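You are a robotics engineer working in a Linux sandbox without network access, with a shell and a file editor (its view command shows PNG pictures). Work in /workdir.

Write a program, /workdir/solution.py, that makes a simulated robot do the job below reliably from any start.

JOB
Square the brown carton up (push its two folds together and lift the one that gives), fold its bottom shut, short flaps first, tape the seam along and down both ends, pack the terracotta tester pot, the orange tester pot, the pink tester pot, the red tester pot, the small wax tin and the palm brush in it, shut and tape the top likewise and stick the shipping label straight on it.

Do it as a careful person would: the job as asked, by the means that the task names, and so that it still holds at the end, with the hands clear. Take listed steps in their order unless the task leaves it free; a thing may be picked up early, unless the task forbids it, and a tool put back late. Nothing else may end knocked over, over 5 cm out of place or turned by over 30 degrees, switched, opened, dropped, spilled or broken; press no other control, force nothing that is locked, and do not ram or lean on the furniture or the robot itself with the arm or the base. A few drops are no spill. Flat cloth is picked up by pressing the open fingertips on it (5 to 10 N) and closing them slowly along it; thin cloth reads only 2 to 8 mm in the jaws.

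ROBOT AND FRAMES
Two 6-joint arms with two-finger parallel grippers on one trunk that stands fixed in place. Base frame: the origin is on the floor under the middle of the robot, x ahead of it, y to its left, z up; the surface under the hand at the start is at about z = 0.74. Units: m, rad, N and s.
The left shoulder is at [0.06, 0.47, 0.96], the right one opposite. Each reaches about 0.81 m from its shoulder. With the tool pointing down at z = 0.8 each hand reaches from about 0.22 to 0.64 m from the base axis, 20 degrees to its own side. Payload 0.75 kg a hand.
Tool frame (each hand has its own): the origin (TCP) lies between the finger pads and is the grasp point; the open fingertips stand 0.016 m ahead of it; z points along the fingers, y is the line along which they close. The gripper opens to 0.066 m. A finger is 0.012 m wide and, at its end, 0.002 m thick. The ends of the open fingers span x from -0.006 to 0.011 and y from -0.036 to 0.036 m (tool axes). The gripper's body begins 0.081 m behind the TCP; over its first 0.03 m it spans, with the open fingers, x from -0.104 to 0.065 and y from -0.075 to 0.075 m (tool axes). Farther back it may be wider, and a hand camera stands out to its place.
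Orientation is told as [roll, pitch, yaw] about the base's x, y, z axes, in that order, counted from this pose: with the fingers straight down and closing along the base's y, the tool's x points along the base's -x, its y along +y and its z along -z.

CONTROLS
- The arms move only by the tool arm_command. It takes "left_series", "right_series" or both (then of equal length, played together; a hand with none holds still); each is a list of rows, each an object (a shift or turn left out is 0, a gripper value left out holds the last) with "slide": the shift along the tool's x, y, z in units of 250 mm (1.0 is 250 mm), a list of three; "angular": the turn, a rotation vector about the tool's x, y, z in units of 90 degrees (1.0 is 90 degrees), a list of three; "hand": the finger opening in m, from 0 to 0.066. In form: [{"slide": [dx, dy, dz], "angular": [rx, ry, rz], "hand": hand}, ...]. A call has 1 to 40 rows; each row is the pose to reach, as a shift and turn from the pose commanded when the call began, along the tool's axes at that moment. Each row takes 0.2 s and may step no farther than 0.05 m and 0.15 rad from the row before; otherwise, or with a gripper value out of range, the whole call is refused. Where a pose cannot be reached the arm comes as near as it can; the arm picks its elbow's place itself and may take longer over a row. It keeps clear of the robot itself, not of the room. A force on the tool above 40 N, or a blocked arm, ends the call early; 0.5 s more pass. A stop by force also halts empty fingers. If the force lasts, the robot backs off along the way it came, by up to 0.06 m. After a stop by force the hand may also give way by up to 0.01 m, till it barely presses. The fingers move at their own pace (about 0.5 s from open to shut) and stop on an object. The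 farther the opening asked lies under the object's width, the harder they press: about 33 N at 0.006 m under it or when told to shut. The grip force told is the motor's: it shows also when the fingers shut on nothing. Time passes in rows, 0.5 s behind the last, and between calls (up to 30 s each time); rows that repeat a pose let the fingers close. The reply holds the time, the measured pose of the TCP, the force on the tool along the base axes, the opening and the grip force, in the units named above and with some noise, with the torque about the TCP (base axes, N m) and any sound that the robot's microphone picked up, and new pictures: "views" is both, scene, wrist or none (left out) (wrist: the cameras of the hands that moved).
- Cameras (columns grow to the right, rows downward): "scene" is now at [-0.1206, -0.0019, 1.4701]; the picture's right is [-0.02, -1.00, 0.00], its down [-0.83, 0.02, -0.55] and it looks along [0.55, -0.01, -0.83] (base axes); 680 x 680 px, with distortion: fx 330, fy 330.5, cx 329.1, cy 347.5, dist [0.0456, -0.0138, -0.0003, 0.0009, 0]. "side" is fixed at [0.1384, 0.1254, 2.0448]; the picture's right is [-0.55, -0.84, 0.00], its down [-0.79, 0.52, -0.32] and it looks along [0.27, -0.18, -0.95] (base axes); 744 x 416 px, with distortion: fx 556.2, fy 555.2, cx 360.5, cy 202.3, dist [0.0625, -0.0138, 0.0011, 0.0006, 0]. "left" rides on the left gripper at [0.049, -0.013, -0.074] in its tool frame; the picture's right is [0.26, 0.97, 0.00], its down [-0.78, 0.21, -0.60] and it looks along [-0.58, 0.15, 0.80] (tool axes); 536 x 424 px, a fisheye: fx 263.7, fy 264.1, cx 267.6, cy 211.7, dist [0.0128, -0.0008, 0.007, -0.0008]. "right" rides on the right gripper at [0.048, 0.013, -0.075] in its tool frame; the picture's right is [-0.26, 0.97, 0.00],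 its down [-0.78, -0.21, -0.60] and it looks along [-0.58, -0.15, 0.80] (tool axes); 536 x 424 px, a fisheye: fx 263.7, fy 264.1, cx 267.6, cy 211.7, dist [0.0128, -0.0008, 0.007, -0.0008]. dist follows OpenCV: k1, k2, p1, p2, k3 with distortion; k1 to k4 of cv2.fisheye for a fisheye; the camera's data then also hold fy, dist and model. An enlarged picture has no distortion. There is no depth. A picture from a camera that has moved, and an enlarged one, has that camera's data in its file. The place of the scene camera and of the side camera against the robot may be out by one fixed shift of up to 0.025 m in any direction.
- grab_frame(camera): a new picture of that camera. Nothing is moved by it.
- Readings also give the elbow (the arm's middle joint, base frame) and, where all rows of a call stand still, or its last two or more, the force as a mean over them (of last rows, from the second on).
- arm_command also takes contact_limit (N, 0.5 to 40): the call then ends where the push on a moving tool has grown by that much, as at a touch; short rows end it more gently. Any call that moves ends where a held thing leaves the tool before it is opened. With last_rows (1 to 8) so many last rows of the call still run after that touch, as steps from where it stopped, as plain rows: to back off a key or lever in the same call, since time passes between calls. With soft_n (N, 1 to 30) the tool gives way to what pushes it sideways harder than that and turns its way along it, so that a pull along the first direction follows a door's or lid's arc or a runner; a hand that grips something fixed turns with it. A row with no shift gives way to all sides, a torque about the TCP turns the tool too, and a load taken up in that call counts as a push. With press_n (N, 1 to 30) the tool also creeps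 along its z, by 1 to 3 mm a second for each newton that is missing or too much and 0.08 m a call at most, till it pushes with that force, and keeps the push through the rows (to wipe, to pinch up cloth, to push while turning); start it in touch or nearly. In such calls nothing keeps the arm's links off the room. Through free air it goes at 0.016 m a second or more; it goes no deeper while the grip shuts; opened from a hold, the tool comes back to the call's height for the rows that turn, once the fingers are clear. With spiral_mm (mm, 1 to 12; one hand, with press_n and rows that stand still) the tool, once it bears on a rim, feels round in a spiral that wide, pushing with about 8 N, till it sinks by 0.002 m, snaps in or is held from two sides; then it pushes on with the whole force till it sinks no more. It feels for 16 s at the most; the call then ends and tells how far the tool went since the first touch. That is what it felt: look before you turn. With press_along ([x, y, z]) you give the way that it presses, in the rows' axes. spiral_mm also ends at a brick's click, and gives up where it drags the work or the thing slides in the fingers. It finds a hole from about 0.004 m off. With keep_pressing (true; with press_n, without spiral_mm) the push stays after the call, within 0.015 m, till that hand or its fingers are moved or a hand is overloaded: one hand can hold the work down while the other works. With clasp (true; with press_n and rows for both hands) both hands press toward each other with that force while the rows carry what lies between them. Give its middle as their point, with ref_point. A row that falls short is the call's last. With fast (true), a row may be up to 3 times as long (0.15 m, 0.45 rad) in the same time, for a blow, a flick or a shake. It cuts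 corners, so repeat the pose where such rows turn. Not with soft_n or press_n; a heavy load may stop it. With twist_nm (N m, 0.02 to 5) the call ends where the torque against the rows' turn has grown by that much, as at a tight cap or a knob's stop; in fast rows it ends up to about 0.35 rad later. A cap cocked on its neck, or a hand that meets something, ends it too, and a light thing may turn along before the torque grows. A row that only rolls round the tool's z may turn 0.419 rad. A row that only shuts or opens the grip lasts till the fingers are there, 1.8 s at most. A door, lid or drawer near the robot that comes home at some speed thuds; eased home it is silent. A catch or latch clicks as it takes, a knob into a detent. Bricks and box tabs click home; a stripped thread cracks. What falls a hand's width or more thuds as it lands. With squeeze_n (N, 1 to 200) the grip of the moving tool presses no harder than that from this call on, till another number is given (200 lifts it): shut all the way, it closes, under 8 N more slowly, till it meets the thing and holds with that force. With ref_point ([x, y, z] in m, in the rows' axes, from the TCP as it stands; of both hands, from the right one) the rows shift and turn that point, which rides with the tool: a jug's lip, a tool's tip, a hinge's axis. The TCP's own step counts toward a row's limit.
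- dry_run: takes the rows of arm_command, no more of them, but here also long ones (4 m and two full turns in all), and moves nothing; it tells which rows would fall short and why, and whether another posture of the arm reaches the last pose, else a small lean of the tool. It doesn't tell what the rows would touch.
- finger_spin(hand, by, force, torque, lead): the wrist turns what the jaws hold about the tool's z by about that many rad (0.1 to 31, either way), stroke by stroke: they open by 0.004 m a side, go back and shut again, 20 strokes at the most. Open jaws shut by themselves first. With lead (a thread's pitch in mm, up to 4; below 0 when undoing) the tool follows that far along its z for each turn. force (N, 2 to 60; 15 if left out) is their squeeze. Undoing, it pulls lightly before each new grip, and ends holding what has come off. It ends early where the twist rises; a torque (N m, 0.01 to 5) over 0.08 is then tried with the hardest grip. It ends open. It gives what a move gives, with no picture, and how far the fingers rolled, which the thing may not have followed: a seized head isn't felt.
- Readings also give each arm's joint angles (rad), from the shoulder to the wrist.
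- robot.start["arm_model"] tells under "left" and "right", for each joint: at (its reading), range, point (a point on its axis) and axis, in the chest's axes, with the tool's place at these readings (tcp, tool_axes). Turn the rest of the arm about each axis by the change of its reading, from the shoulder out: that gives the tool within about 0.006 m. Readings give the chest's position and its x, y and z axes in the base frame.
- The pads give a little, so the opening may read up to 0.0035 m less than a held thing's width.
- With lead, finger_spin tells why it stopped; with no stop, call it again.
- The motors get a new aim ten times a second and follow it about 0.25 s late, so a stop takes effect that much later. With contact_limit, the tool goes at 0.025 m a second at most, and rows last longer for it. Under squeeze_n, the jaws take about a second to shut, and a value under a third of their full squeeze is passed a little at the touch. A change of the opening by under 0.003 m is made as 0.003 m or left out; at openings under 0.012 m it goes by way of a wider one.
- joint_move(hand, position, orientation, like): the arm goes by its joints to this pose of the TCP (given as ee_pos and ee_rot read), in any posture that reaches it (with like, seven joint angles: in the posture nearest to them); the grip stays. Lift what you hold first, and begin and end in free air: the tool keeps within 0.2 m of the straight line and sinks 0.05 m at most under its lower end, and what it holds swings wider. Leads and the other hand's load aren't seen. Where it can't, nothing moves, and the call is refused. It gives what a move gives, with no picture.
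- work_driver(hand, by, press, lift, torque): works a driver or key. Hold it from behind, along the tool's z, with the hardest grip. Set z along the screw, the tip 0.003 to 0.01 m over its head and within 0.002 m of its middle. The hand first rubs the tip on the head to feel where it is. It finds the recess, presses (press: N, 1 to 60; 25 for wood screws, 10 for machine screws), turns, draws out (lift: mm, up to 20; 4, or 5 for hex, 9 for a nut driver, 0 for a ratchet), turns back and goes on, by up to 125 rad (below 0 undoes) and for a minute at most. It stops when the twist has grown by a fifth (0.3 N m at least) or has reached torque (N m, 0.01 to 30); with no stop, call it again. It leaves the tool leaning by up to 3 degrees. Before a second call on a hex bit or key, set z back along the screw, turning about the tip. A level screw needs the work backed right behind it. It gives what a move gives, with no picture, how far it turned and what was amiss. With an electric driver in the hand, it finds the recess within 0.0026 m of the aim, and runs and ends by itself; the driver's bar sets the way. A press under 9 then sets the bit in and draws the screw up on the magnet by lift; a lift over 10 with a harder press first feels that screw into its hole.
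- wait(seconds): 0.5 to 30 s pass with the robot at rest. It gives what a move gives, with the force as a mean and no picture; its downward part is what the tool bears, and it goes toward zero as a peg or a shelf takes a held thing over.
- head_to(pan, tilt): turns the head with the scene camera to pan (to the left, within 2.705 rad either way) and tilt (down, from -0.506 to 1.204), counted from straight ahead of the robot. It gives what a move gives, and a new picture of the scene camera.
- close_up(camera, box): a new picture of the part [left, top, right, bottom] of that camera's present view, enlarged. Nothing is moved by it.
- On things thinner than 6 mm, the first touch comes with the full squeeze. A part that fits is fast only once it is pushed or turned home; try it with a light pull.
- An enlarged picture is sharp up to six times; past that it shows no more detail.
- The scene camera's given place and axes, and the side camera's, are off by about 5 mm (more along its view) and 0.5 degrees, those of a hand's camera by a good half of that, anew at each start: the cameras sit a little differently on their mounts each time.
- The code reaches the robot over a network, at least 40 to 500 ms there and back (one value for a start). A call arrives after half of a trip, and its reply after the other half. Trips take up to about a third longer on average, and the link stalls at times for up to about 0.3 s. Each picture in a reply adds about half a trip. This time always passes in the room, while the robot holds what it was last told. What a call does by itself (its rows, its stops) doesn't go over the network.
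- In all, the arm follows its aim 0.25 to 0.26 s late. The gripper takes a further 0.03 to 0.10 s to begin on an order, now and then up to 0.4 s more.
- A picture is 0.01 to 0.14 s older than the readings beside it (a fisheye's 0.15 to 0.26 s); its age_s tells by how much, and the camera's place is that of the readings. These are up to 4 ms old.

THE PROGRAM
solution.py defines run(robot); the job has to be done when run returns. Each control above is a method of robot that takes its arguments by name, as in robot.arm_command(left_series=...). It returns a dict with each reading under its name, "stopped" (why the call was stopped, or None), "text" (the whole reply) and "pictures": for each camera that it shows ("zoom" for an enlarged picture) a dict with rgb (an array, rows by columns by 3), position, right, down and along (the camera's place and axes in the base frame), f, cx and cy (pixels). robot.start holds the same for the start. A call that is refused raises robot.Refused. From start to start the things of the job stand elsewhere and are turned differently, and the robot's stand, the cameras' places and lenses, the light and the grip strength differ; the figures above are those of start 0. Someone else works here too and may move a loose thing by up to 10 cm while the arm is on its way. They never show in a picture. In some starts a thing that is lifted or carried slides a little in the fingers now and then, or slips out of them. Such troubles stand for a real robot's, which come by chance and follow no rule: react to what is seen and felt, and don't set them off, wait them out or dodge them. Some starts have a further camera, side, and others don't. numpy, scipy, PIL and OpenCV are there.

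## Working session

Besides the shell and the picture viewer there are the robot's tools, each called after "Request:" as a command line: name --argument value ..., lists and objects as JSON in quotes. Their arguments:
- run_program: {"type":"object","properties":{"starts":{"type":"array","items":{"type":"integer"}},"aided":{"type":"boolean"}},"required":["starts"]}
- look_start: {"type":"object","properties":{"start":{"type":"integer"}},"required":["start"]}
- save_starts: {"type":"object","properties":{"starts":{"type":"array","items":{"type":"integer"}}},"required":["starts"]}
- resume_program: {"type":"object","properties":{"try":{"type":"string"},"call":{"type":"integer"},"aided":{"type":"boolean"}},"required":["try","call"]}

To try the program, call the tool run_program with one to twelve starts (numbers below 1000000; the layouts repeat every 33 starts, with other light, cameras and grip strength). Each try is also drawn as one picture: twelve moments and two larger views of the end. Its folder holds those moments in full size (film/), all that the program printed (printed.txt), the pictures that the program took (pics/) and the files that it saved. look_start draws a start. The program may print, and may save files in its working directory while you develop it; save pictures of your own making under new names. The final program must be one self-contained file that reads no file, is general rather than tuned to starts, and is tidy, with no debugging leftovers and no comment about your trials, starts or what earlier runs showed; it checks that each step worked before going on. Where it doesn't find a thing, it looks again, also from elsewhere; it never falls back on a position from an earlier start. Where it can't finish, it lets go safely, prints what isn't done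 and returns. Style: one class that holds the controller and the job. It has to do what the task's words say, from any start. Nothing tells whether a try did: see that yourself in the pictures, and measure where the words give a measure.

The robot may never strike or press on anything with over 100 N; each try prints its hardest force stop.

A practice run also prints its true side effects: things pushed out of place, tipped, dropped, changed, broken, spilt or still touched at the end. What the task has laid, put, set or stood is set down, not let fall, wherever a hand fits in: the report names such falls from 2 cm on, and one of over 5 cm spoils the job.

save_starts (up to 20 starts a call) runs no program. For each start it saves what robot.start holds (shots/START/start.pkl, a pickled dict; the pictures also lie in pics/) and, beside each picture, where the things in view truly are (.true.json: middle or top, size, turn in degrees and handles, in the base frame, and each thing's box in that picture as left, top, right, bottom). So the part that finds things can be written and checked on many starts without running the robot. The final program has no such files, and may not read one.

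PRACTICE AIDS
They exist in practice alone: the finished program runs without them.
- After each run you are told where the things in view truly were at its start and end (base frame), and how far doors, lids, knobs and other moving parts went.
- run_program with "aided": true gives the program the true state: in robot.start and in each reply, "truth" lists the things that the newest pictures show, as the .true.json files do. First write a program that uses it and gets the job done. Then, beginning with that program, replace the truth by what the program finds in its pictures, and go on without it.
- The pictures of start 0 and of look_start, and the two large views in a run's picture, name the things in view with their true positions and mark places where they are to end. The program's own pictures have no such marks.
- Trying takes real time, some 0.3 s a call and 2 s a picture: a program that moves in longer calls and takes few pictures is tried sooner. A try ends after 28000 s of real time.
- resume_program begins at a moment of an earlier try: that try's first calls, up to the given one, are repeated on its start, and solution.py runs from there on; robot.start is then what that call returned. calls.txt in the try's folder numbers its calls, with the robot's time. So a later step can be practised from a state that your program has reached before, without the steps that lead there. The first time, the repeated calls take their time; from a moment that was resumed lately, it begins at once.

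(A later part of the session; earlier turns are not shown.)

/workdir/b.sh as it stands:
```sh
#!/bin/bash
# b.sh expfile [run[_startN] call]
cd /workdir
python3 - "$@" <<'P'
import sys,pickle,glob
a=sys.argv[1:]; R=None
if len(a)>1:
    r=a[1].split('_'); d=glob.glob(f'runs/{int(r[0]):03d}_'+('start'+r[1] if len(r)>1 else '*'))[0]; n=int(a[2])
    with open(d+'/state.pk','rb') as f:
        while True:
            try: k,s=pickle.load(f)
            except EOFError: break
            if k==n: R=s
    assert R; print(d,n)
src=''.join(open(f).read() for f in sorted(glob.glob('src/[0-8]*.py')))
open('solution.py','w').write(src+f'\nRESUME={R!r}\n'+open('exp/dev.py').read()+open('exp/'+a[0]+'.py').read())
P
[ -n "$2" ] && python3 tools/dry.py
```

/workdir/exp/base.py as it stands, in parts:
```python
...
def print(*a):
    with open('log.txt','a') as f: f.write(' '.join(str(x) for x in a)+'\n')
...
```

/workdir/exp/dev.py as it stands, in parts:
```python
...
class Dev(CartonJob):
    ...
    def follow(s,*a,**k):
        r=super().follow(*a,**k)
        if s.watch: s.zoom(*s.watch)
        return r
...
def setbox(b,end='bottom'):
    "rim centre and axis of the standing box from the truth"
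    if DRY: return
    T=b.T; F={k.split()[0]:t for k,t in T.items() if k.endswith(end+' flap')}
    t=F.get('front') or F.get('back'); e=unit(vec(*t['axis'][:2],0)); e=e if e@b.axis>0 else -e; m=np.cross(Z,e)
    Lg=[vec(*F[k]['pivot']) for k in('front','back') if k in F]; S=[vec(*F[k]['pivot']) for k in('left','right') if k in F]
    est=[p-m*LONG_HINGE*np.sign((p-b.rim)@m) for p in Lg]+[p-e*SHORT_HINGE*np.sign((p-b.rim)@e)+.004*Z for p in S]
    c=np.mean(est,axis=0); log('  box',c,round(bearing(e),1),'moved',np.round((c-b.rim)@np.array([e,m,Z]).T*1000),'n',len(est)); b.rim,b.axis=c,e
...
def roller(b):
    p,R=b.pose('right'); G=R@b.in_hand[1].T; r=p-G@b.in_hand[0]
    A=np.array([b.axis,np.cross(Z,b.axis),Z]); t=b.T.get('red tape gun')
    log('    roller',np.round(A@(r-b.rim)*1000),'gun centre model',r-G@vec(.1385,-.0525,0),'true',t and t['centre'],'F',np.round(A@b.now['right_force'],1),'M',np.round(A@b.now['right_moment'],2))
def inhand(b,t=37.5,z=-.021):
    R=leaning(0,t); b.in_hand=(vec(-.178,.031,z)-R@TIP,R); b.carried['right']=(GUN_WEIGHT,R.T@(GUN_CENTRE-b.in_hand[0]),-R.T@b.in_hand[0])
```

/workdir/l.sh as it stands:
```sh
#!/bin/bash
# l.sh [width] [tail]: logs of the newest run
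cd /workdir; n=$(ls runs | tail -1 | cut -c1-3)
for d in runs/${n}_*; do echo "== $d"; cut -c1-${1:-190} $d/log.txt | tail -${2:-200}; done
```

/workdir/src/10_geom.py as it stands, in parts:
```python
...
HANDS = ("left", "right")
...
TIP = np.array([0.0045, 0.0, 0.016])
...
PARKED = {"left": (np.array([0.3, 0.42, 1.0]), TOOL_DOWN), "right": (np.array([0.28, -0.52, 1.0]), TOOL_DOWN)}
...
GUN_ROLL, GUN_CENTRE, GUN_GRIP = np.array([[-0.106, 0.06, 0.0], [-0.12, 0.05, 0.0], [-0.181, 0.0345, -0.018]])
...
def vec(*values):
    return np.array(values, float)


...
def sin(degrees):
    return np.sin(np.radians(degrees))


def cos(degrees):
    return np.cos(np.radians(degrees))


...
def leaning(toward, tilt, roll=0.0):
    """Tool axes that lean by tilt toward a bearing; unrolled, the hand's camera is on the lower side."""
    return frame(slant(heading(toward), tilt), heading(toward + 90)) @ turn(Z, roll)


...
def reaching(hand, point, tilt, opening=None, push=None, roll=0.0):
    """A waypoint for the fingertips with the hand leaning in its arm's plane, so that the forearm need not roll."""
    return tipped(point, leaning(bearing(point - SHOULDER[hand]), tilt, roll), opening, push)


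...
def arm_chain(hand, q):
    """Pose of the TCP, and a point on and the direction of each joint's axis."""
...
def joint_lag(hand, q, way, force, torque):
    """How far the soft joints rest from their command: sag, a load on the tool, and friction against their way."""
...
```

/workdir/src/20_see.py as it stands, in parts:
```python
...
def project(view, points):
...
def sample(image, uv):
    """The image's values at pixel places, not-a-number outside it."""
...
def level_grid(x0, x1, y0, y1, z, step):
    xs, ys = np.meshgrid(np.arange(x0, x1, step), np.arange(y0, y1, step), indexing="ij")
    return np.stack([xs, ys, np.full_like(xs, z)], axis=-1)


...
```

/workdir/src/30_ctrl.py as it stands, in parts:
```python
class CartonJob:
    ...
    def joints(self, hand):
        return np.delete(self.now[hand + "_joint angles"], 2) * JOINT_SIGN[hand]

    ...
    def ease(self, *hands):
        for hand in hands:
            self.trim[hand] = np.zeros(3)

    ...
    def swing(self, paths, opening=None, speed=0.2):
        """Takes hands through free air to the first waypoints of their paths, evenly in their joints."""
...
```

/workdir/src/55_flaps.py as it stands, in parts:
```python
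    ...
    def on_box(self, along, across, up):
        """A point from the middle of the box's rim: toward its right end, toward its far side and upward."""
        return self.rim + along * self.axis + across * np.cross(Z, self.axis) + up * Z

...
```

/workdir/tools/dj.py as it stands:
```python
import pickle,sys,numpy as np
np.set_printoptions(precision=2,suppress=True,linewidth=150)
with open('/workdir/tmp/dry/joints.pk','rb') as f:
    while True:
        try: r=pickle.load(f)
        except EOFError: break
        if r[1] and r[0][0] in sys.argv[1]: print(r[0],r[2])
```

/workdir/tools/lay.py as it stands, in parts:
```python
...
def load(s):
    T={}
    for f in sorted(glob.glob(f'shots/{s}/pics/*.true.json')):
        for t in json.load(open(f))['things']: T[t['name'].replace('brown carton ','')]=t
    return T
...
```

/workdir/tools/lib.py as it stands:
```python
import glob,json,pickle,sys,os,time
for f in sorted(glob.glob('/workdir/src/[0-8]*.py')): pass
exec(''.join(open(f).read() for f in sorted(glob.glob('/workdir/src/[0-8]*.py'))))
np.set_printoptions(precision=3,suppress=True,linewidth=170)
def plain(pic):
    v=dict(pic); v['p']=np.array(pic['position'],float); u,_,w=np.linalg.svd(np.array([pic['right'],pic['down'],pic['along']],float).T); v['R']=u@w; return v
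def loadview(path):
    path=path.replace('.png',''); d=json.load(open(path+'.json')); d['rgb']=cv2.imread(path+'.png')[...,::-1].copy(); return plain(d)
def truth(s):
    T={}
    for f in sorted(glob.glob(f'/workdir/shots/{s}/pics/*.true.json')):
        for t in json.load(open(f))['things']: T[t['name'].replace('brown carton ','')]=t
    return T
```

```bash
cd /workdir && ./l.sh 200 95 | sed 's/| red tape gun \[[^]]*\]//; s/| Bb.*//; s/gun centre model/m/'; python3 tools/m.py last -c 5 -s 380
```

```text
== runs/055_start22
#147 t=349 r tip=[ 0.468 -0.31   1.081] d=[ 1 -4 -4] dR=[-1 -1  1] F=[1 2 1] o=22.1 g=33
  @148 brown carton [0.307, -0.184, 0.871] y-69.0 t90  y111.0 t90 
    roller [78. -1.  8.] m [ 0.45  -0.322  1.036] true [0.452, -0.319, 1.042] F [-1.7  1.3  0.8] M [ 0.1  -0.09 -0.1 ]
#149 t=350 r tip=[ 0.463 -0.297  1.072] d=[-1  2 -3] dR=[1 0 0] F=[0 0 1] o=21.7 g=33
  @150 brown carton [0.306, -0.183, 0.872] y-69.0 t90  y112.0 t90 
    roller [44. -1. 14.] m [ 0.443 -0.303  1.027] true [0.445, -0.301, 1.033] F [-0.1  0.   0.9] M [ 0.06 -0.21 -0.12]
#151 t=352 r tip=[ 0.464 -0.3    1.099] d=[ 0 -1  3] dR=[ 3  0 -1] F=[ -1   1 -10] o=21.7 g=33
  @152 brown carton [0.306, -0.183, 0.872] y-69.0 t90  y109.0 t91 
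    roller [44.  3. 43.] m [ 0.444 -0.304  1.054] true [0.447, -0.303, 1.06] F [ -1.1  -0.2 -10.1] M [ 0.15 -0.13 -0.09]
#153 t=353 r tip=[ 0.461 -0.29   1.113] d=[0 0 2] dR=[ 3  0 -1] F=[  1  -2 -10] o=21.7 g=34
  @154 brown carton [0.306, -0.183, 0.872] y-69.0 t90  y109.0 t91 
    roller [33.  3. 58.] m [ 0.44  -0.294  1.068] true [0.443, -0.292, 1.075] F [  1.8   0.  -10.2] M [ 0.02 -0.12  0.04]
#155 t=355 r tip=[ 0.458 -0.281  1.101] d=[ 1 -1  5] dR=[ 3  0 -1] F=[0 0 1] o=21.7 g=33
  @156 brown carton [0.306, -0.183, 0.872] y-69.0 t90  y109.0 t91 
    roller [25.  5. 44.] m [ 0.438 -0.285  1.056] true [0.441, -0.284, 1.062] F [ 0.3 -0.6  1.3] M [-0.08 -0.2   0.02]
#157 t=356 r tip=[ 0.457 -0.284  1.073] d=[ 0 -3 -3] dR=[-1 -1  1] F=[2 0 2] o=21.7 g=34
  @158 brown carton [0.307, -0.184, 0.871] y-69.0 t90  y111.0 t91 
    roller [36. -1.  9.] m [ 0.438 -0.291  1.028] true [0.44, -0.289, 1.034] F [0.7 1.6 1.9] M [-0.16  0.17  0.1 ]
#159 t=358 r tip=[ 0.468 -0.312  1.051] d=[-1 -2 -2] dR=[-1 -1  1] F=[1 1 2] o=21.7 g=32
  @160 brown carton [0.307, -0.184, 0.871] y-69.0 t90  y111.0 t90 
    roller [44. -1.  9.] m [ 0.446 -0.312  1.006] true [0.449, -0.312, 1.012] F [-0.7  1.7  1.8] M [-0.12  0.11 -0.08]
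#161 t=360 r tip=[ 0.478 -0.337  1.025] d=[ 0  0 -2] dR=[ 0 -1  1] F=[0 3 2] o=21.7 g=34
    ['heard: snap']
  @162 brown carton [0.307, -0.184, 0.871] y-69.0 t90  y112.0 t90 
    roller [51. -1. 10.] m [ 0.454 -0.33   0.983] true [0.457, -0.33, 0.988] F [-2.5  1.5  2.1] M [-0.07  0.18 -0.22]
#163 t=362 r tip=[ 0.487 -0.358  1.003] d=[ 0 -2 -2] dR=[ 1 -1  0] F=[-3  0  3] o=21.7 g=32
  @164 brown carton [0.308, -0.184, 0.871] y-69.0 t90  y111.0 t90 
    roller [62.  2. 13.] m [ 0.46  -0.345  0.964] true [0.463, -0.346, 0.969] F [-1.4 -2.7  3. ] M [-0.1   0.5  -0.14]
#165 t=364 r tip=[ 0.494 -0.371  0.982] d=[ 4 -7  1] dR=[ 1 -1 -1] F=[ 1 -3  6] o=21.9 g=33
  @166 brown carton [0.308, -0.184, 0.871] y-69.0 t90  y111.0 t90 
    roller [68.  7. 15.] m [ 0.466 -0.352  0.946] true [0.468, -0.354, 0.952] F [3.4 0.1 5.8] M [-0.06  0.45 -0.04]
#167 t=367 r tip=[ 0.487 -0.345  1.055] d=[ 5 -1  6] dR=[ 4  0 -2] F=[ 0 -1 -9] o=21.7 g=33
  @168 brown carton [0.307, -0.183, 0.872] y-69.0 t90  y110.0 t90 
    roller [47. 11. 68.] m [ 0.46  -0.33   1.016] true [0.463, -0.331, 1.022] F [ 1.  -0.2 -9.3] M [ 0.11 -0.16  0.08]
#169 t=370 r tip=[ 0.496 -0.377  1.124] d=[ 3 -1  7] dR=[ 5  0 -1] F=[  1   1 -10] o=21.7 g=34
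  @170 brown carton [0.307, -0.183, 0.872] y-69.0 t90  y110.0 t91 
    roller [ 95.   9. 108.] m [ 0.473 -0.369  1.081] true [0.476, -0.37, 1.087] F [ -0.4   1.4 -10.2] M [ 0.14 -0.19 -0.08]
runs/055_start22 13
```

View /workdir/tmp/m.png

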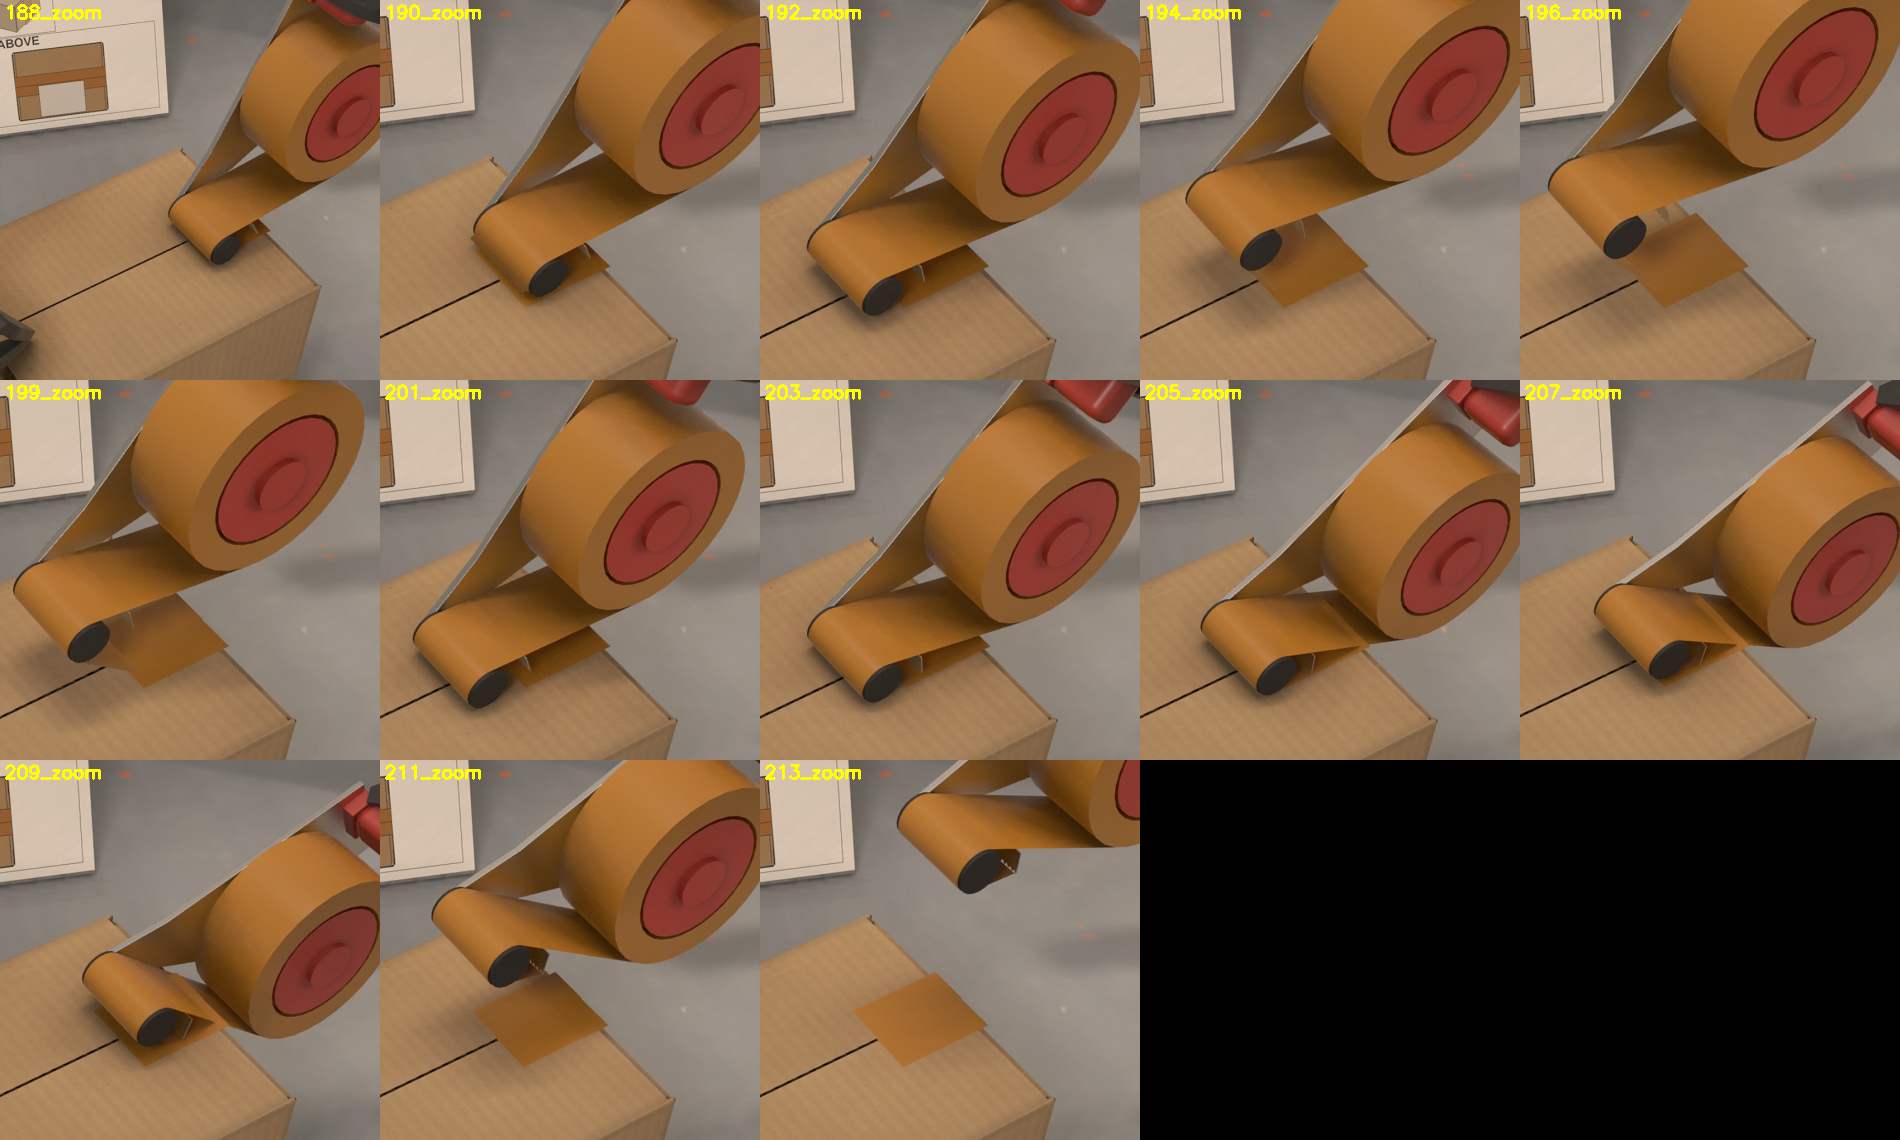

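```bash
cd /workdir
cat tools/lay.py; cat tools/body.py; python3 - <<'P'
import sys; sys.path.insert(0,'tools')
from lib import *
ims=[]
for s in range(23):
    fs=sorted(glob.glob(f'shots/{s}/pics/*side.png'))+sorted(glob.glob(f'shots/{s}/pics/*scene.png'))
    v=loadview(fs[0]); g=level_grid(.18,.8,-.85,.42,.77,.0033)[::-1,::-1]
    im=np.nan_to_num(sample(v['rgb'].astype(np.float32),project(v,g))).astype(np.uint8)[...,::-1].copy()
    for y in np.arange(-.8,.41,.2): cv2.line(im,(int((.42-y)/.0033),0),(int((.42-y)/.0033),6),(0,255,0),1)
    cv2.putText(im,str(s),(3,20),0,.6,(0,255,255),2); ims.append(im)
ims+=[ims[0]*0]*2
cv2.imwrite('tmp/m.png',np.vstack([np.hstack(ims[i:i+5]) for i in range(0,25,5)]))
P
```

```text
import json,numpy as np,glob,cv2
def load(s):
    T={}
    for f in sorted(glob.glob(f'shots/{s}/pics/*.true.json')):
        for t in json.load(open(f))['things']: T[t['name'].replace('brown carton ','')]=t
    return T
def hd(a): return np.array([np.cos(np.radians(a)),np.sin(np.radians(a))])
def carton(T):
    t=T['inside']; yaw=t['yaw']; 
    fw=T.get('brown carton')
    c=np.array(t['top'][:2])+0.045*hd(yaw+90)
    return c+0.08*hd(yaw),yaw
if __name__=='__main__':
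    ims=[]
    for s in range(23):
        T=load(s); im=np.full((230,400,3),255,np.uint8)
        P=lambda p:(int((0.45-p[1])*320),int((0.85-p[0])*320))
        def rect(c,yaw,a,b,col):
            u,v=hd(yaw),hd(yaw+90); cv2.polylines(im,[np.array([P(c+u*a*i+v*b*j) for i,j in((1,1),(1,-1),(-1,-1),(-1,1))])],True,col,1,cv2.LINE_AA)
        cv2.line(im,P((0.23,0.45)),P((0.23,-0.8)),(180,180,180)); cv2.line(im,P((0.15,0)),P((0.85,0)),(210,210,210))
        c,yaw=carton(T); rect(c,yaw,0.19,0.13,(0,90,160)); rect(c,yaw,0.19,0.05,(0,90,160)); cv2.circle(im,P(c-0.19*hd(yaw)),3,(0,0,0),-1)
        for n,t in T.items():
            if 'pot' in n or n in('palm brush','small wax tin'): cv2.circle(im,P(t['centre']),int(t['size'][0]*160),(200,0,0),1,cv2.LINE_AA)
            if n=='label feeder': rect(np.array(t['centre'][:2]),t['yaw'],0.06,0.06,(0,120,0))
            if n=='shipping label': rect(np.array(t['centre'][:2]),t['yaw'],0.038,0.057,(0,200,0))
            if n=='red tape gun':
                u,v=hd(t['yaw']),hd(t['yaw']+90); r=np.array(t['centre'][:2])+0.0355*u+0.01*v
                cv2.circle(im,P(r),17,(0,0,220),1); cv2.line(im,P(r-0.062*u-0.021*v),P(r-0.187*u-0.021*v),(0,0,220),4); cv2.circle(im,P(r+0.104*u-0.06*v),4,(0,0,220),-1)
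        cv2.putText(im,f'{s} yaw {yaw:.0f}',(4,16),0,0.5,(0,0,0),1); cv2.rectangle(im,(0,0),(399,229),(0,0,0)); ims.append(im)
    ims.append(ims[0]*0+255)
    cv2.imwrite('tmp/m.png',np.vstack([np.hstack(ims[i:i+4]) for i in range(0,24,4)]))
    T=load(11)
    for n,t in T.items():
        if 'flap' in n or 'wall' in n or n=='brown carton': print(n,{k:v for k,v in t.items() if k not in('name','box')})
import numpy as np
from scipy.spatial import cKDTree
def _box(x0,x1,y0,y1,z0,z1,s=.008):
    g=np.stack(np.meshgrid(*[np.linspace(a,b,max(2,int(abs(b-a)/s)+1)) for a,b in((x0,x1),(y0,y1),(z0,z1))]),-1).reshape(-1,3); return g
FIX=np.vstack([_box(-.022,.022,-.074,.074,-.106,-.081),_box(-.113,-.06,-.021,.021,-.145,-.10),_box(-.06,-.03,-.015,.015,-.135,-.11),_box(-.03,.03,-.03,.03,-.23,-.106)])
def hand_points(p,R,o,side):
    F=[_box(.034,.064,side*.013-.014,side*.013+.014,-.098,-.068)]
    for z in np.linspace(.016,-.081,14):
        t=min(1,(.016-z)/.071)
        for s in(-1,1): F.append(_box(-.028*t,.009+.019*t,s*o/2,s*(o/2+.002+.023*t),z,z))
    return p+np.vstack(F+[FIX])@R.T
def gap(A,B): return cKDTree(A).query(B)[0].min()
```

View /workdir/tmp/m.png

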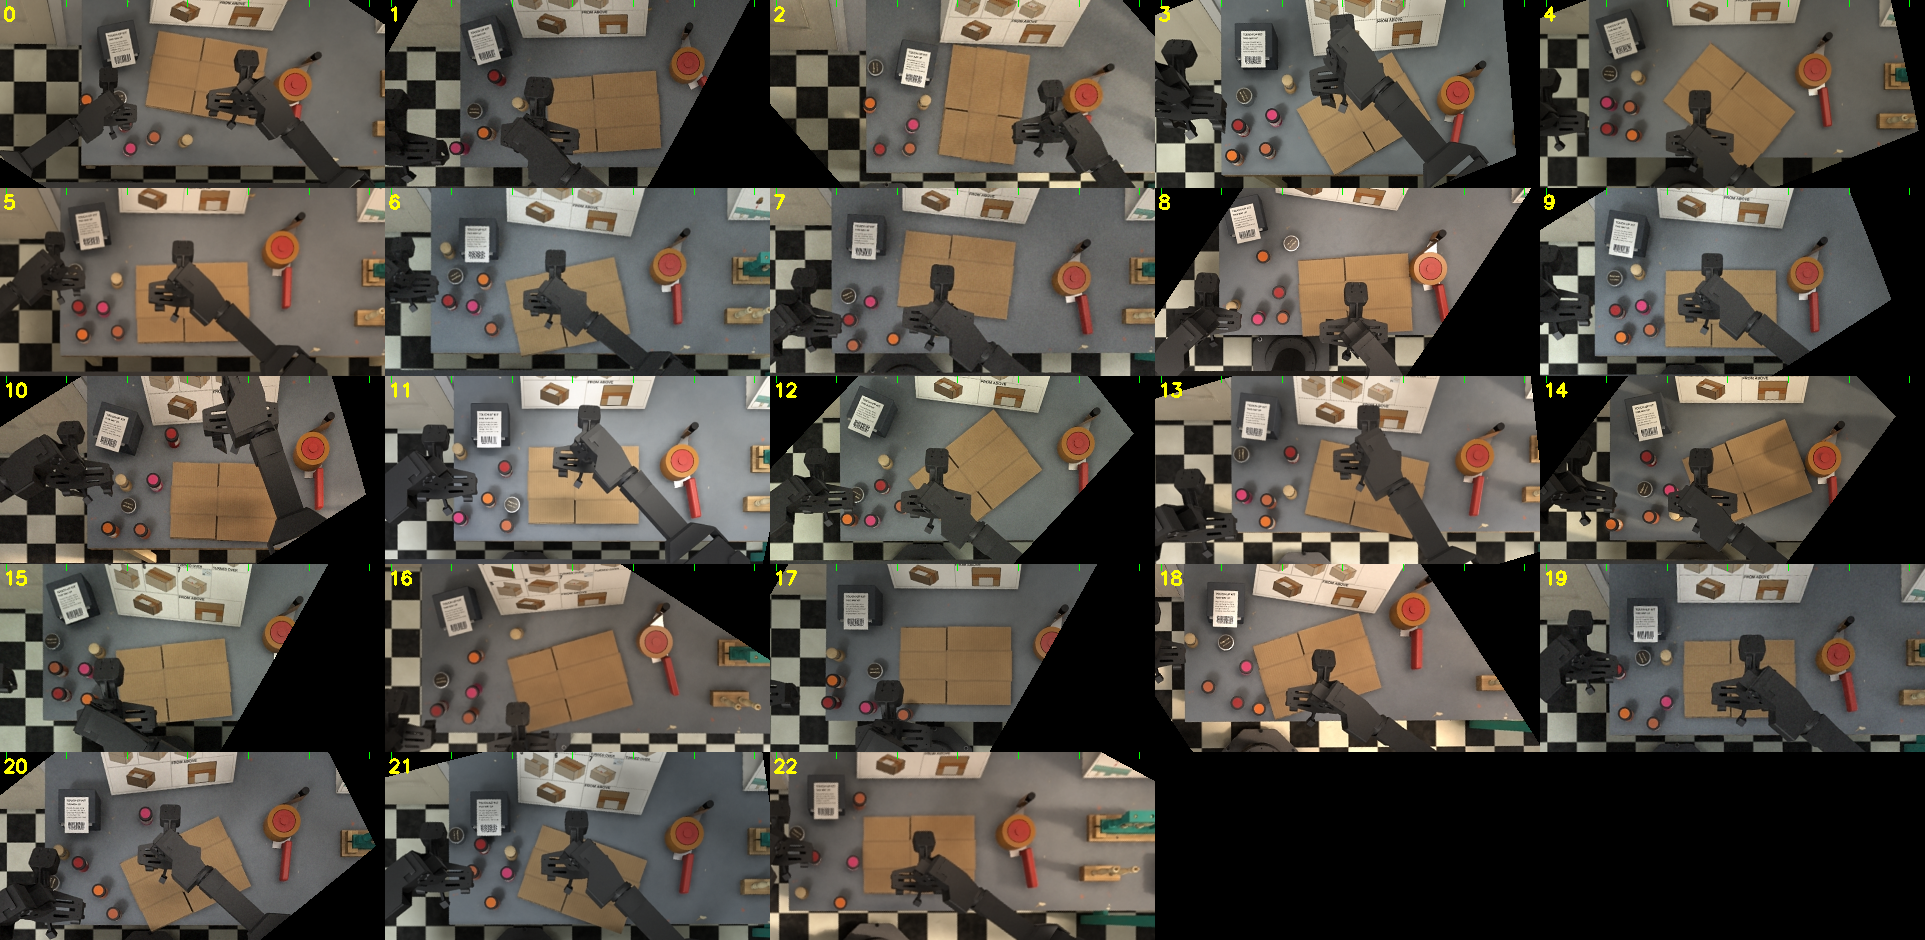

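```bash
cd /workdir && cat > exp/e40.py <<'E'
def script(b):
    self=b; inhand(b,37.5,-.024)
    b.watch=(vec(.37,-.10,.95),.4); g=b.gun_at; A=b.axis
    def go(*p,**k): b.follow({'right':list(p)},speed=.04,**k); roller(b)
    b.ease('left')
    b.follow({'left':[reaching('left',b.on_box(-.085,0,.03),52,.05,0),reaching('left',b.on_box(-.2,0.03,.1),45)]},speed=.05)
    b.swing({'left':[PARKED['left']]}); setbox(b)
    b.swing({'right':[g(.1,.15,20)]})
    b.swing({'right':[g(-.03,.1,-5),g(-.1,.014,0),g(-.17,-.02,0)]})
    go(g(-.04,.025,-5))
    b.watch=(vec(.35,-.07,.94),.26)
    go(g(-.04,.014,-5,-5*Z)); go(g(-.1,.014,-5,-5*Z)); go(g(-.112,.014,-5,-2*Z),g(-.13,.014,-5,0)); go(g(-.185,.014,-5))
    for be in (20,35,45,55): go(g(-.113-.072*cos(be)-.012*sin(be),.002-.072*sin(be)+.012*cos(be),-3))
    go(g(-.18,-.02,-10),g(-.17,.06,-10))
E
./b.sh e40 55 170; python3 tools/dj.py r 
```

```text
runs/055_start22 170
DRY t=66 ok
right [ 0.22 -0.27  1.5  -2.78 -1.01 -0.06]
right [ 1.08 -0.06  1.37  2.36 -1.13  0.74]
right [ 1.1  -0.06  1.64  2.24 -0.94  0.94]
right [ 1.1  -0.05  1.68  2.26 -0.93  0.97]
right [ 1.22  0.08  1.5   2.22 -1.04  1.05]
right [ 1.27  0.15  1.4   2.16 -1.08  1.08]
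right [ 1.35  0.3   1.17  2.15 -1.19  1.08]
right [ 1.33  0.25  1.33  2.13 -1.08  1.18]
right [ 1.32  0.23  1.4   2.11 -1.03  1.23]
right [ 1.31  0.22  1.46  2.09 -1.    1.27]
right [ 1.3   0.21  1.51  2.07 -0.97  1.29]
right [ 1.36  0.37  0.92  2.16 -1.37  0.88]
```

```bash
cd /workdir && sed -i "s/b.swing({'right':\[g(.1,.15,20)\]})/b.follow({'right':[g(.1,.16,40)]})/" exp/e40.py && ./b.sh e40 55 170; python3 tools/dj.py r | head -3
```

```text
runs/055_start22 170
DRY t=37 ok
right [-0.06 -0.21  1.62  0.9   1.05  2.87]
right [ 1.08 -0.06  1.37  2.36 -1.13  0.73]
right [ 1.1  -0.06  1.64  2.24 -0.94  0.94]
```

Request:
resume_program --try "055_start22" --call 170 --aided true

```text
start 22: the program ran to its end; ended at 410 s after 28 calls; force stops 0; side effects: kit gun is still touched; picture: runs/056_start22/film.png
truly, at the start (base frame, m): brown carton middle [0.48, -0.005, 0.742], turned -90.0 degrees; terracotta tester pot middle [0.656, 0.117, 0.766], turned 44.0 degrees; brown carton inside top [0.435, -0.005, 0.823], turned -90.0 degrees; orange tester pot middle [0.316, 0.181, 0.766], turned 121.0 degrees; pink tester pot middle [0.449, 0.139, 0.766], turned -119.0 degrees; red tester pot middle [0.467, 0.268, 0.766], turned -69.0 degrees; small wax tin middle [0.548, 0.328, 0.754], turned -126.0 degrees; palm brush middle [0.35, 0.31, 0.771], turned 65.0 degrees; shipping label middle [0.64, 0.225, 0.815], turned -90.0 degrees; brown carton left bottom flap middle [0.393, 0.025, 0.748], turned to 0.0 degrees (shut 90.0, open 0.0); brown carton front bottom flap middle [0.389, -0.005, 0.742], turned to 0.0 degrees (shut 90.0, open 0.0); brown carton left wall middle [0.48, 0.025, 0.748], turned to 2.0 degrees (shut 90.0,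 open 0.0); brown carton back bottom flap middle [0.389, -0.165, 0.751], turned to 0.0 degrees (shut 90.0, open 0.0); brown carton back wall middle [0.48, -0.165, 0.751], turned to 178.0 degrees (shut 90.0, open 0.0); brown carton left top flap middle [0.567, 0.025, 0.748], turned to 0.0 degrees (shut 90.0, open 0.0); brown carton front top flap middle [0.571, -0.005, 0.742], turned to 0.0 degrees (shut 90.0, open 0.0)
truly, at the end (base frame, m): brown carton middle [0.308, -0.184, 0.871], turned -69.0 degrees; terracotta tester pot middle [0.656, 0.117, 0.766], turned 44.0 degrees; brown carton inside top [0.384, -0.154, 0.916], turned -69.0 degrees; orange tester pot middle [0.316, 0.181, 0.766], turned 121.0 degrees; pink tester pot middle [0.449, 0.139, 0.766], turned -119.0 degrees; red tester pot middle [0.467, 0.268, 0.766], turned -69.0 degrees; small wax tin middle [0.548, 0.328, 0.754], turned -126.0 degrees; palm brush middle [0.35, 0.31, 0.771], turned 65.0 degrees; shipping label middle [0.64, 0.225, 0.815], turned -90.0 degrees; red tape gun middle [0.341, -0.025, 1.142], turned -60.0 degrees; brown carton left bottom flap middle [0.359, -0.088, 0.918], turned to 89.7 degrees (shut 90.0, open 0.0); brown carton back bottom flap middle [0.423, -0.14, 0.922], turned to 90.0 degrees (shut 90.0, open 0.0); brown carton front bottom flap middle [0.346, -0.169, 0.922], turned to 90.0 degrees (shut 90.0, open 0.0); brown carton left wall middle [0.345, -0.05, 0.871], turned to 89.7 degrees (shut 90.0, open 0.0); brown carton right bottom flap middle [0.41, -0.221, 0.918], turned to 89.7 degrees (shut 90.0, open 0.0); brown carton back wall middle [0.461, -0.126, 0.871], turned to 90.3 degrees (shut 90.0, open 0.0)
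truly, parts that move: brown carton left bottom flap turns from 90 (shut) to 0 (open) degrees: 0 at the start, 0 to 90 on the way, 89.7 at the end; brown carton front bottom flap turns from 90 (shut) to 0 (open) degrees: 0 at the start, 0 to 90.3 on the way, 90 at the end; brown carton left wall turns from 90 (shut) to 0 (open) degrees: 2 at the start, 2 to 89.7 on the way, 89.7 at the end; brown carton back bottom flap turns from 90 (shut) to 0 (open) degrees: 0 at the start, 0 to 90.3 on the way, 90 at the end; brown carton back wall turns from 90 (shut) to 0 (open) degrees: 178 at the start, 90.3 to 178 on the way, 90.3 at the end; brown carton left top flap turns from 90 (shut) to 0 (open) degrees: 0 at the start, 0 to 0 on the way, -0 at the end; brown carton front top flap turns from 90 (shut) to 0 (open) degrees: 0 at the start, 0 to 0 on the way, 0 at the end; brown carton right bottom flap turns from 90 (shut) to 0 (open) degrees: 89.7 at the start, 89.7 to 89.7 on the way, 89.7 at the end
```

```bash
cd /workdir && ./l.sh 200 95 | sed 's/| red tape gun \[[^]]*\]//; s/Lb=.*//; s/gun centre model/m/'; python3 tools/m.py last -c 5 -s 380
```

```text
== runs/056_start22
#171 t=374 l tip=[0.34  0.046 1.022] d=[-1  1  0] dR=[0 0 0] F=[ 3 -8  0] o=50.3 g=0
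  @172 brown carton [0.308, -0.184, 0.871] y-69.0 t90  y110.0 t91 | Bb=90 Bw=90 Fb=90 
#173 t=380 l tip=[0.295 0.42  0.985] d=[0 0 1] dR=[0 0 0] F=[ 6 -2  1] o=50.3 g=0
  @174 brown carton [0.308, -0.184, 0.871] y-69.0 t90  y109.0 t91 | Bb=90 Bw=90 Fb=90 Rb=90 Rt=0 Rw=90
  box [ 0.384 -0.155  0.922] -68.8 moved [ 2. -2. -1.] n 3
#175 t=381 r tip=[ 0.493 -0.369  1.205] d=[0 0 6] dR=[5 0 0] F=[-1  0 -9] o=21.7 g=33
  @176 brown carton [0.308, -0.184, 0.871] y-69.0 t90  y110.0 t91 | Bb=90 Bw=90 Fb=90 
#177 t=388 r tip=[ 0.406 -0.14   1.21 ] d=[ 5 -7  8] dR=[ 0 -2  0] F=[ -4  -8 -11] o=21.7 g=33
  @178 brown carton [0.308, -0.184, 0.871] y-69.0 t90  y-57.0 t91 | Bb=90 Bw=90 Fb=90 
#179 t=392 r tip=[ 0.402 -0.127  1.136] d=[ 4 -3  9] dR=[ 0 -2  0] F=[2 2 1] o=21.7 g=32
  @180 brown carton [0.308, -0.184, 0.871] y-69.0 t90  y-54.0 t91 | Bb=90 Bw=90 Fb=90 
    roller [-34.   9.  33.] m [ 0.39  -0.158  1.098] true [0.391, -0.154, 1.1] F [-0.7  2.5  1.2] M [-0.14  0.03 -0.12]
#181 t=393 r tip=[ 0.398 -0.125  1.115] d=[ 0 -2 -1] dR=[0 0 0] F=[1 1 3] o=21.7 g=34
    ['heard: rip']
  @182 brown carton [0.308, -0.184, 0.871] y-69.0 t90  y-77.0 t89 | Bb=90 Bw=90 Fb=90 
    roller [-39.  -1.  13.] m [ 0.384 -0.157  1.078] true [0.386, -0.152, 1.081] F [-0.2  1.5  3.2] M [0.02 0.13 0.04]
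#183 t=396 r tip=[ 0.376 -0.071  1.116] d=[ 0 -4  0] dR=[0 0 0] F=[-2 -9 -6] o=21.7 g=33
  @184 brown carton [0.308, -0.183, 0.872] y-69.0 t90  y-82.0 t89 | Bb=90 Bw=90 Fb=90 
    roller [-97.  -2.  14.] m [ 0.362 -0.103  1.078] true [0.363, -0.098, 1.081] F [ 7.6 -5.2 -5.7] M [-0.01  0.17  0.11]
#185 t=397 r tip=[ 0.371 -0.045  1.127] d=[ 6 -5 11] dR=[ 0 -2  0] F=[ -3 -11  -8] o=21.7 g=33
  @186 brown carton [0.308, -0.184, 0.871] y-69.0 t90  y-54.0 t91 | Bb=90 Bw=90 Fb=90 
    roller [-121.   10.   24.] m [ 0.359 -0.076  1.089] true [0.359, -0.072, 1.092] F [ 9.1 -6.4 -7.9] M [-0.05  0.14  0.12]
#187 t=400 r tip=[0.351 0.008 1.129] d=[ 6 -4 12] dR=[ 0 -3  0] F=[ -2 -12  -9] o=21.7 g=33
    ['heard: snap']
  @188 brown carton [0.308, -0.184, 0.871] y-69.0 t90  y-49.0 t92 | Bb=90 Bw=90 Fb=90 
    roller [-177.   12.   25.] m [ 0.34  -0.024  1.09 ] true [0.339, -0.02, 1.093] F [10.7 -6.3 -8.7] M [-0.07  0.18  0.07]
#189 t=401 r tip=[0.355 0.004 1.102] d=[ 7 -2 12] dR=[ 0 -2  0] F=[ 3 14 -1] o=21.7 g=33
  @190 brown carton [0.308, -0.184, 0.871] y-69.0 t90  y-41.0 t92 | Bb=90 Bw=90 Fb=90 
    roller [-179.   13.   -1.] m [ 0.343 -0.026  1.063] true [0.342, -0.022, 1.066] F [-12.5   7.8  -1.3] M [-0.12  0.02 -0.09]
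#191 t=403 r tip=[ 0.357 -0.001  1.083] d=[ 7 -1 11] dR=[ 1 -2  0] F=[ 3 13 -2] o=21.7 g=32
  @192 brown carton [0.308, -0.184, 0.871] y-69.0 t90  y-41.0 t92 | Bb=90 Bw=90 Fb=90 
    roller [-174.   13.  -20.] m [ 0.344 -0.031  1.043] true [0.344, -0.027, 1.047] F [-10.9   7.3  -2. ] M [-0.16  0.01 -0.06]
#193 t=404 r tip=[ 0.359 -0.007  1.072] d=[ 6 -1 11] dR=[ 0 -2  0] F=[ 3 12 -2] o=21.7 g=33
  @194 brown carton [0.308, -0.184, 0.871] y-69.0 t90  y-42.0 t92 | Bb=90 Bw=90 Fb=90 
    roller [-167.   13.  -31.] m [ 0.346 -0.037  1.033] true [0.346, -0.033, 1.036] F [-10.4   7.5  -2.3] M [-0.08  0.02 -0.1 ]
#195 t=406 r tip=[ 0.362 -0.014  1.062] d=[ 7 -1 11] dR=[ 0 -2  0] F=[ 2 12 -2] o=21.7 g=33
  @196 brown carton [0.308, -0.184, 0.871] y-69.0 t90  y-46.0 t91 | Bb=90 Bw=90 Fb=90 
    roller [-159.   12.  -40.] m [ 0.35  -0.045  1.023] true [0.35, -0.04, 1.026] F [-10.8   6.8  -2.2] M [-0.12  0.   -0.11]
#197 t=410 r tip=[0.353 0.006 1.175] d=[ 7 -7 13] dR=[ 0 -3 -1] F=[ -3 -14 -11] o=21.7 g=33
  @198 brown carton [0.308, -0.184, 0.871] y-69.0 t90  y-59.0 t92 | Bb=90 Bw=90 Fb=90 
    roller [-158.   13.   72.] m [ 0.341 -0.029  1.14 ] true [0.341, -0.025, 1.142] F [ 12.3  -8.2 -11.4] M [0.16 0.15 0.  ]
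runs/056_start22 15
```

View /workdir/tmp/m.png

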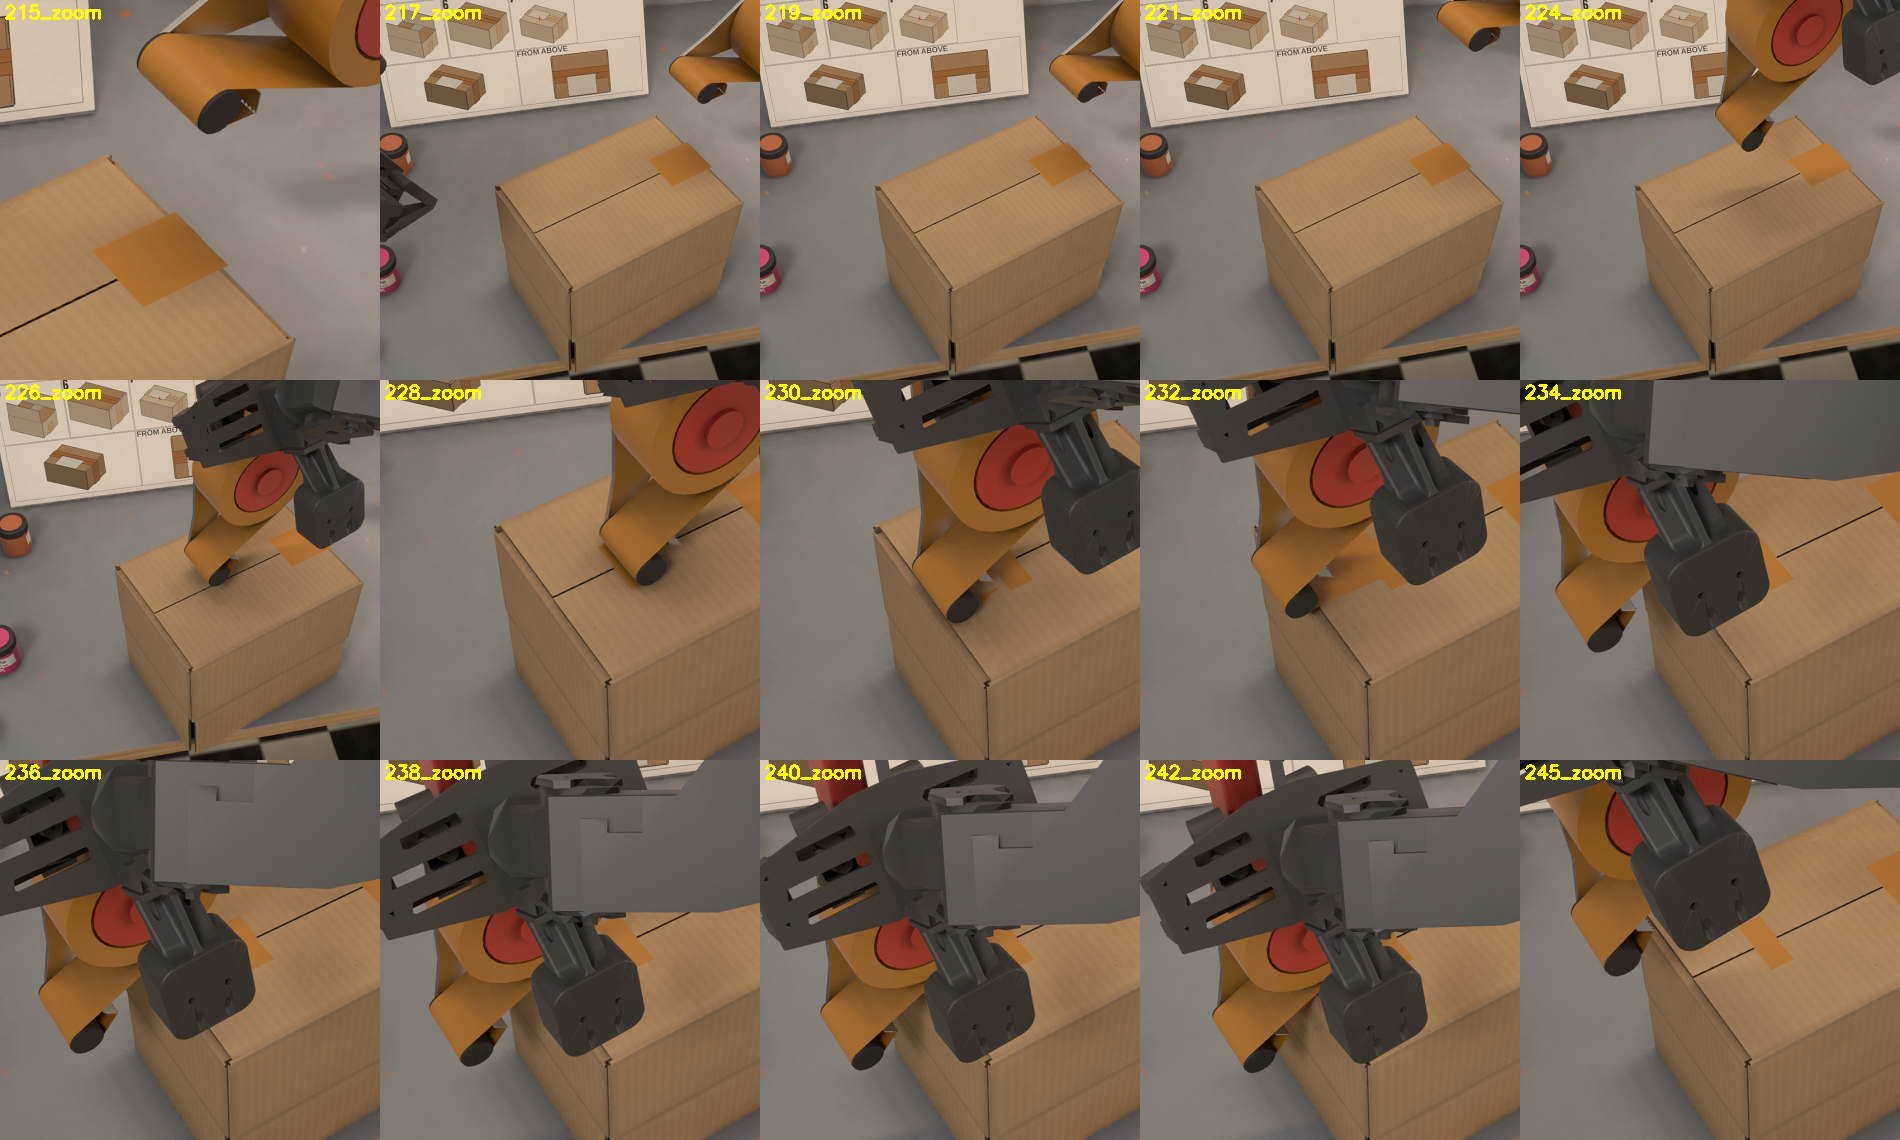

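```bash
cd /workdir
cat > tools/lagfit.py <<'E'
import sys; sys.path.insert(0,'/workdir/tools')
from lib import *
D=[]
for d in sorted(glob.glob('runs/0[2-9]*_start22')):
    n=int(d[5:8])
    if n<35 or not os.path.exists(d+'/joints.pk'): continue
    with open(d+'/joints.pk','rb') as f:
        while True:
            try: r=pickle.load(f)
            except EOFError: break
            h,moved,qc,qr,way,F,M,push=r[:8]
            if not moved or qc is None or np.abs(push).max()>0: continue
            gun=r[8] if len(r)>8 else (h=='right' and (n in(53,54,55,56) or (n==51 and abs(qr[5])>1.9)))
            if n==52 or np.abs(qc-qr).max()>.2: continue
            D.append((h,gun,qc,qr,way,n))
print(len(D),sum(d[1] for d in D))
def feats(h,q,gun):
    p,R,P,A=arm_chain(h,q); lv=lambda x:np.einsum('ij,ij->i',np.cross(x-P,-Z),A)
    m=lambda k:(np.arange(6)<k)*1.
    Rg=leaning(0,37.5); c=p+R@(TIP+Rg.T@(GUN_CENTRE-GUN_GRIP)); 
    return dict(tool=lv(p),wrist=lv(P[3])*m(3),elbow=lv(P[2])*m(2),x=lv(p+R[:,0])-lv(p),gun=lv(c)*gun,gunx=(lv(c+R@Rg.T@X)-lv(c))*gun)
for h in HANDS:
  for j in range(1,6):
    S=[d for d in D if d[0]==h]; Fs=[feats(h,d[3],d[1]) for d in S]
    keys=[k for k in ('tool','wrist','elbow','x','gun') if max(abs(f[k][j]) for f in Fs)>1e-4]
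    A=np.array([[f[k][j] for k in keys]+[d[4][j],1] for f,d in zip(Fs,S)]); y=np.array([d[3][j]-d[2][j] for d in S])*1000
    old=np.array([joint_lag(h,d[3],d[4],np.zeros(3),np.zeros(3))[j] for d in S])*1000; ng=np.array([not d[1] for d in S])
    x=least_squares(lambda x:A@x-y,np.zeros(A.shape[1]),loss='soft_l1',f_scale=1.5).x
    print(h,j+1,dict(zip(keys+['way','1'],np.round(x,1))),'mad',np.round(np.median(abs(A@x-y)),1),'p90',np.round(np.percentile(abs(A@x-y),90),1),'| old bias',np.round(np.median((y-old)[ng]),1),'p90',np.round(np.percentile(abs(y-old)[ng],90),1))
E
python3 tools/lagfit.py | sed 's/np.float64//g'
```

```text
165 21
left 2 {'tool': (118.7), 'wrist': (-92.4), 'elbow': (18.6), 'x': (-18.5), 'way': (-11.3), '1': (-24.2)} mad 3.9 p90 15.2 | old bias -2.4 p90 19.7
left 3 {'tool': (15.6), 'wrist': (15.5), 'x': (-4.0), 'way': (-6.8), '1': (-3.5)} mad 3.2 p90 14.2 | old bias -2.3 p90 13.1
left 4 {'tool': (41.0), 'x': (-2.1), 'way': (-3.8), '1': (-2.1)} mad 4.9 p90 19.1 | old bias -2.0 p90 23.4
left 5 {'tool': (19.9), 'x': (-3.7), 'way': (-5.2), '1': (-0.3)} mad 2.9 p90 12.0 | old bias 0.9 p90 11.4
left 6 {'x': (-5.5), 'way': (-5.0), '1': (3.9)} mad 5.8 p90 22.7 | old bias 4.3 p90 20.8
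right 2 {'tool': (-41.5), 'wrist': (-59.5), 'elbow': (114.7), 'x': (0.9), 'gun': (25.3), 'way': (-12.2), '1': (37.3)} mad 3.6 p90 9.4 | old bias -8.3 p90 15.0
right 3 {'tool': (105.1), 'wrist': (38.3), 'x': (-0.0), 'gun': (-3.1), 'way': (-10.2), '1': (-26.3)} mad 4.7 p90 10.4 | old bias 5.7 p90 16.6
right 4 {'tool': (170.9), 'x': (0.4), 'gun': (-158.6), 'way': (-1.6), '1': (14.2)} mad 3.9 p90 25.1 | old bias 14.5 p90 21.6
right 5 {'tool': (-27.1), 'x': (4.7), 'gun': (63.0), 'way': (-2.7), '1': (-4.8)} mad 5.0 p90 12.4 | old bias -10.3 p90 17.0
right 6 {'x': (-3.3), 'gun': (852.0), 'way': (-4.0), '1': (-5.1)} mad 4.1 p90 19.7 | old bias -4.0 p90 13.9
```

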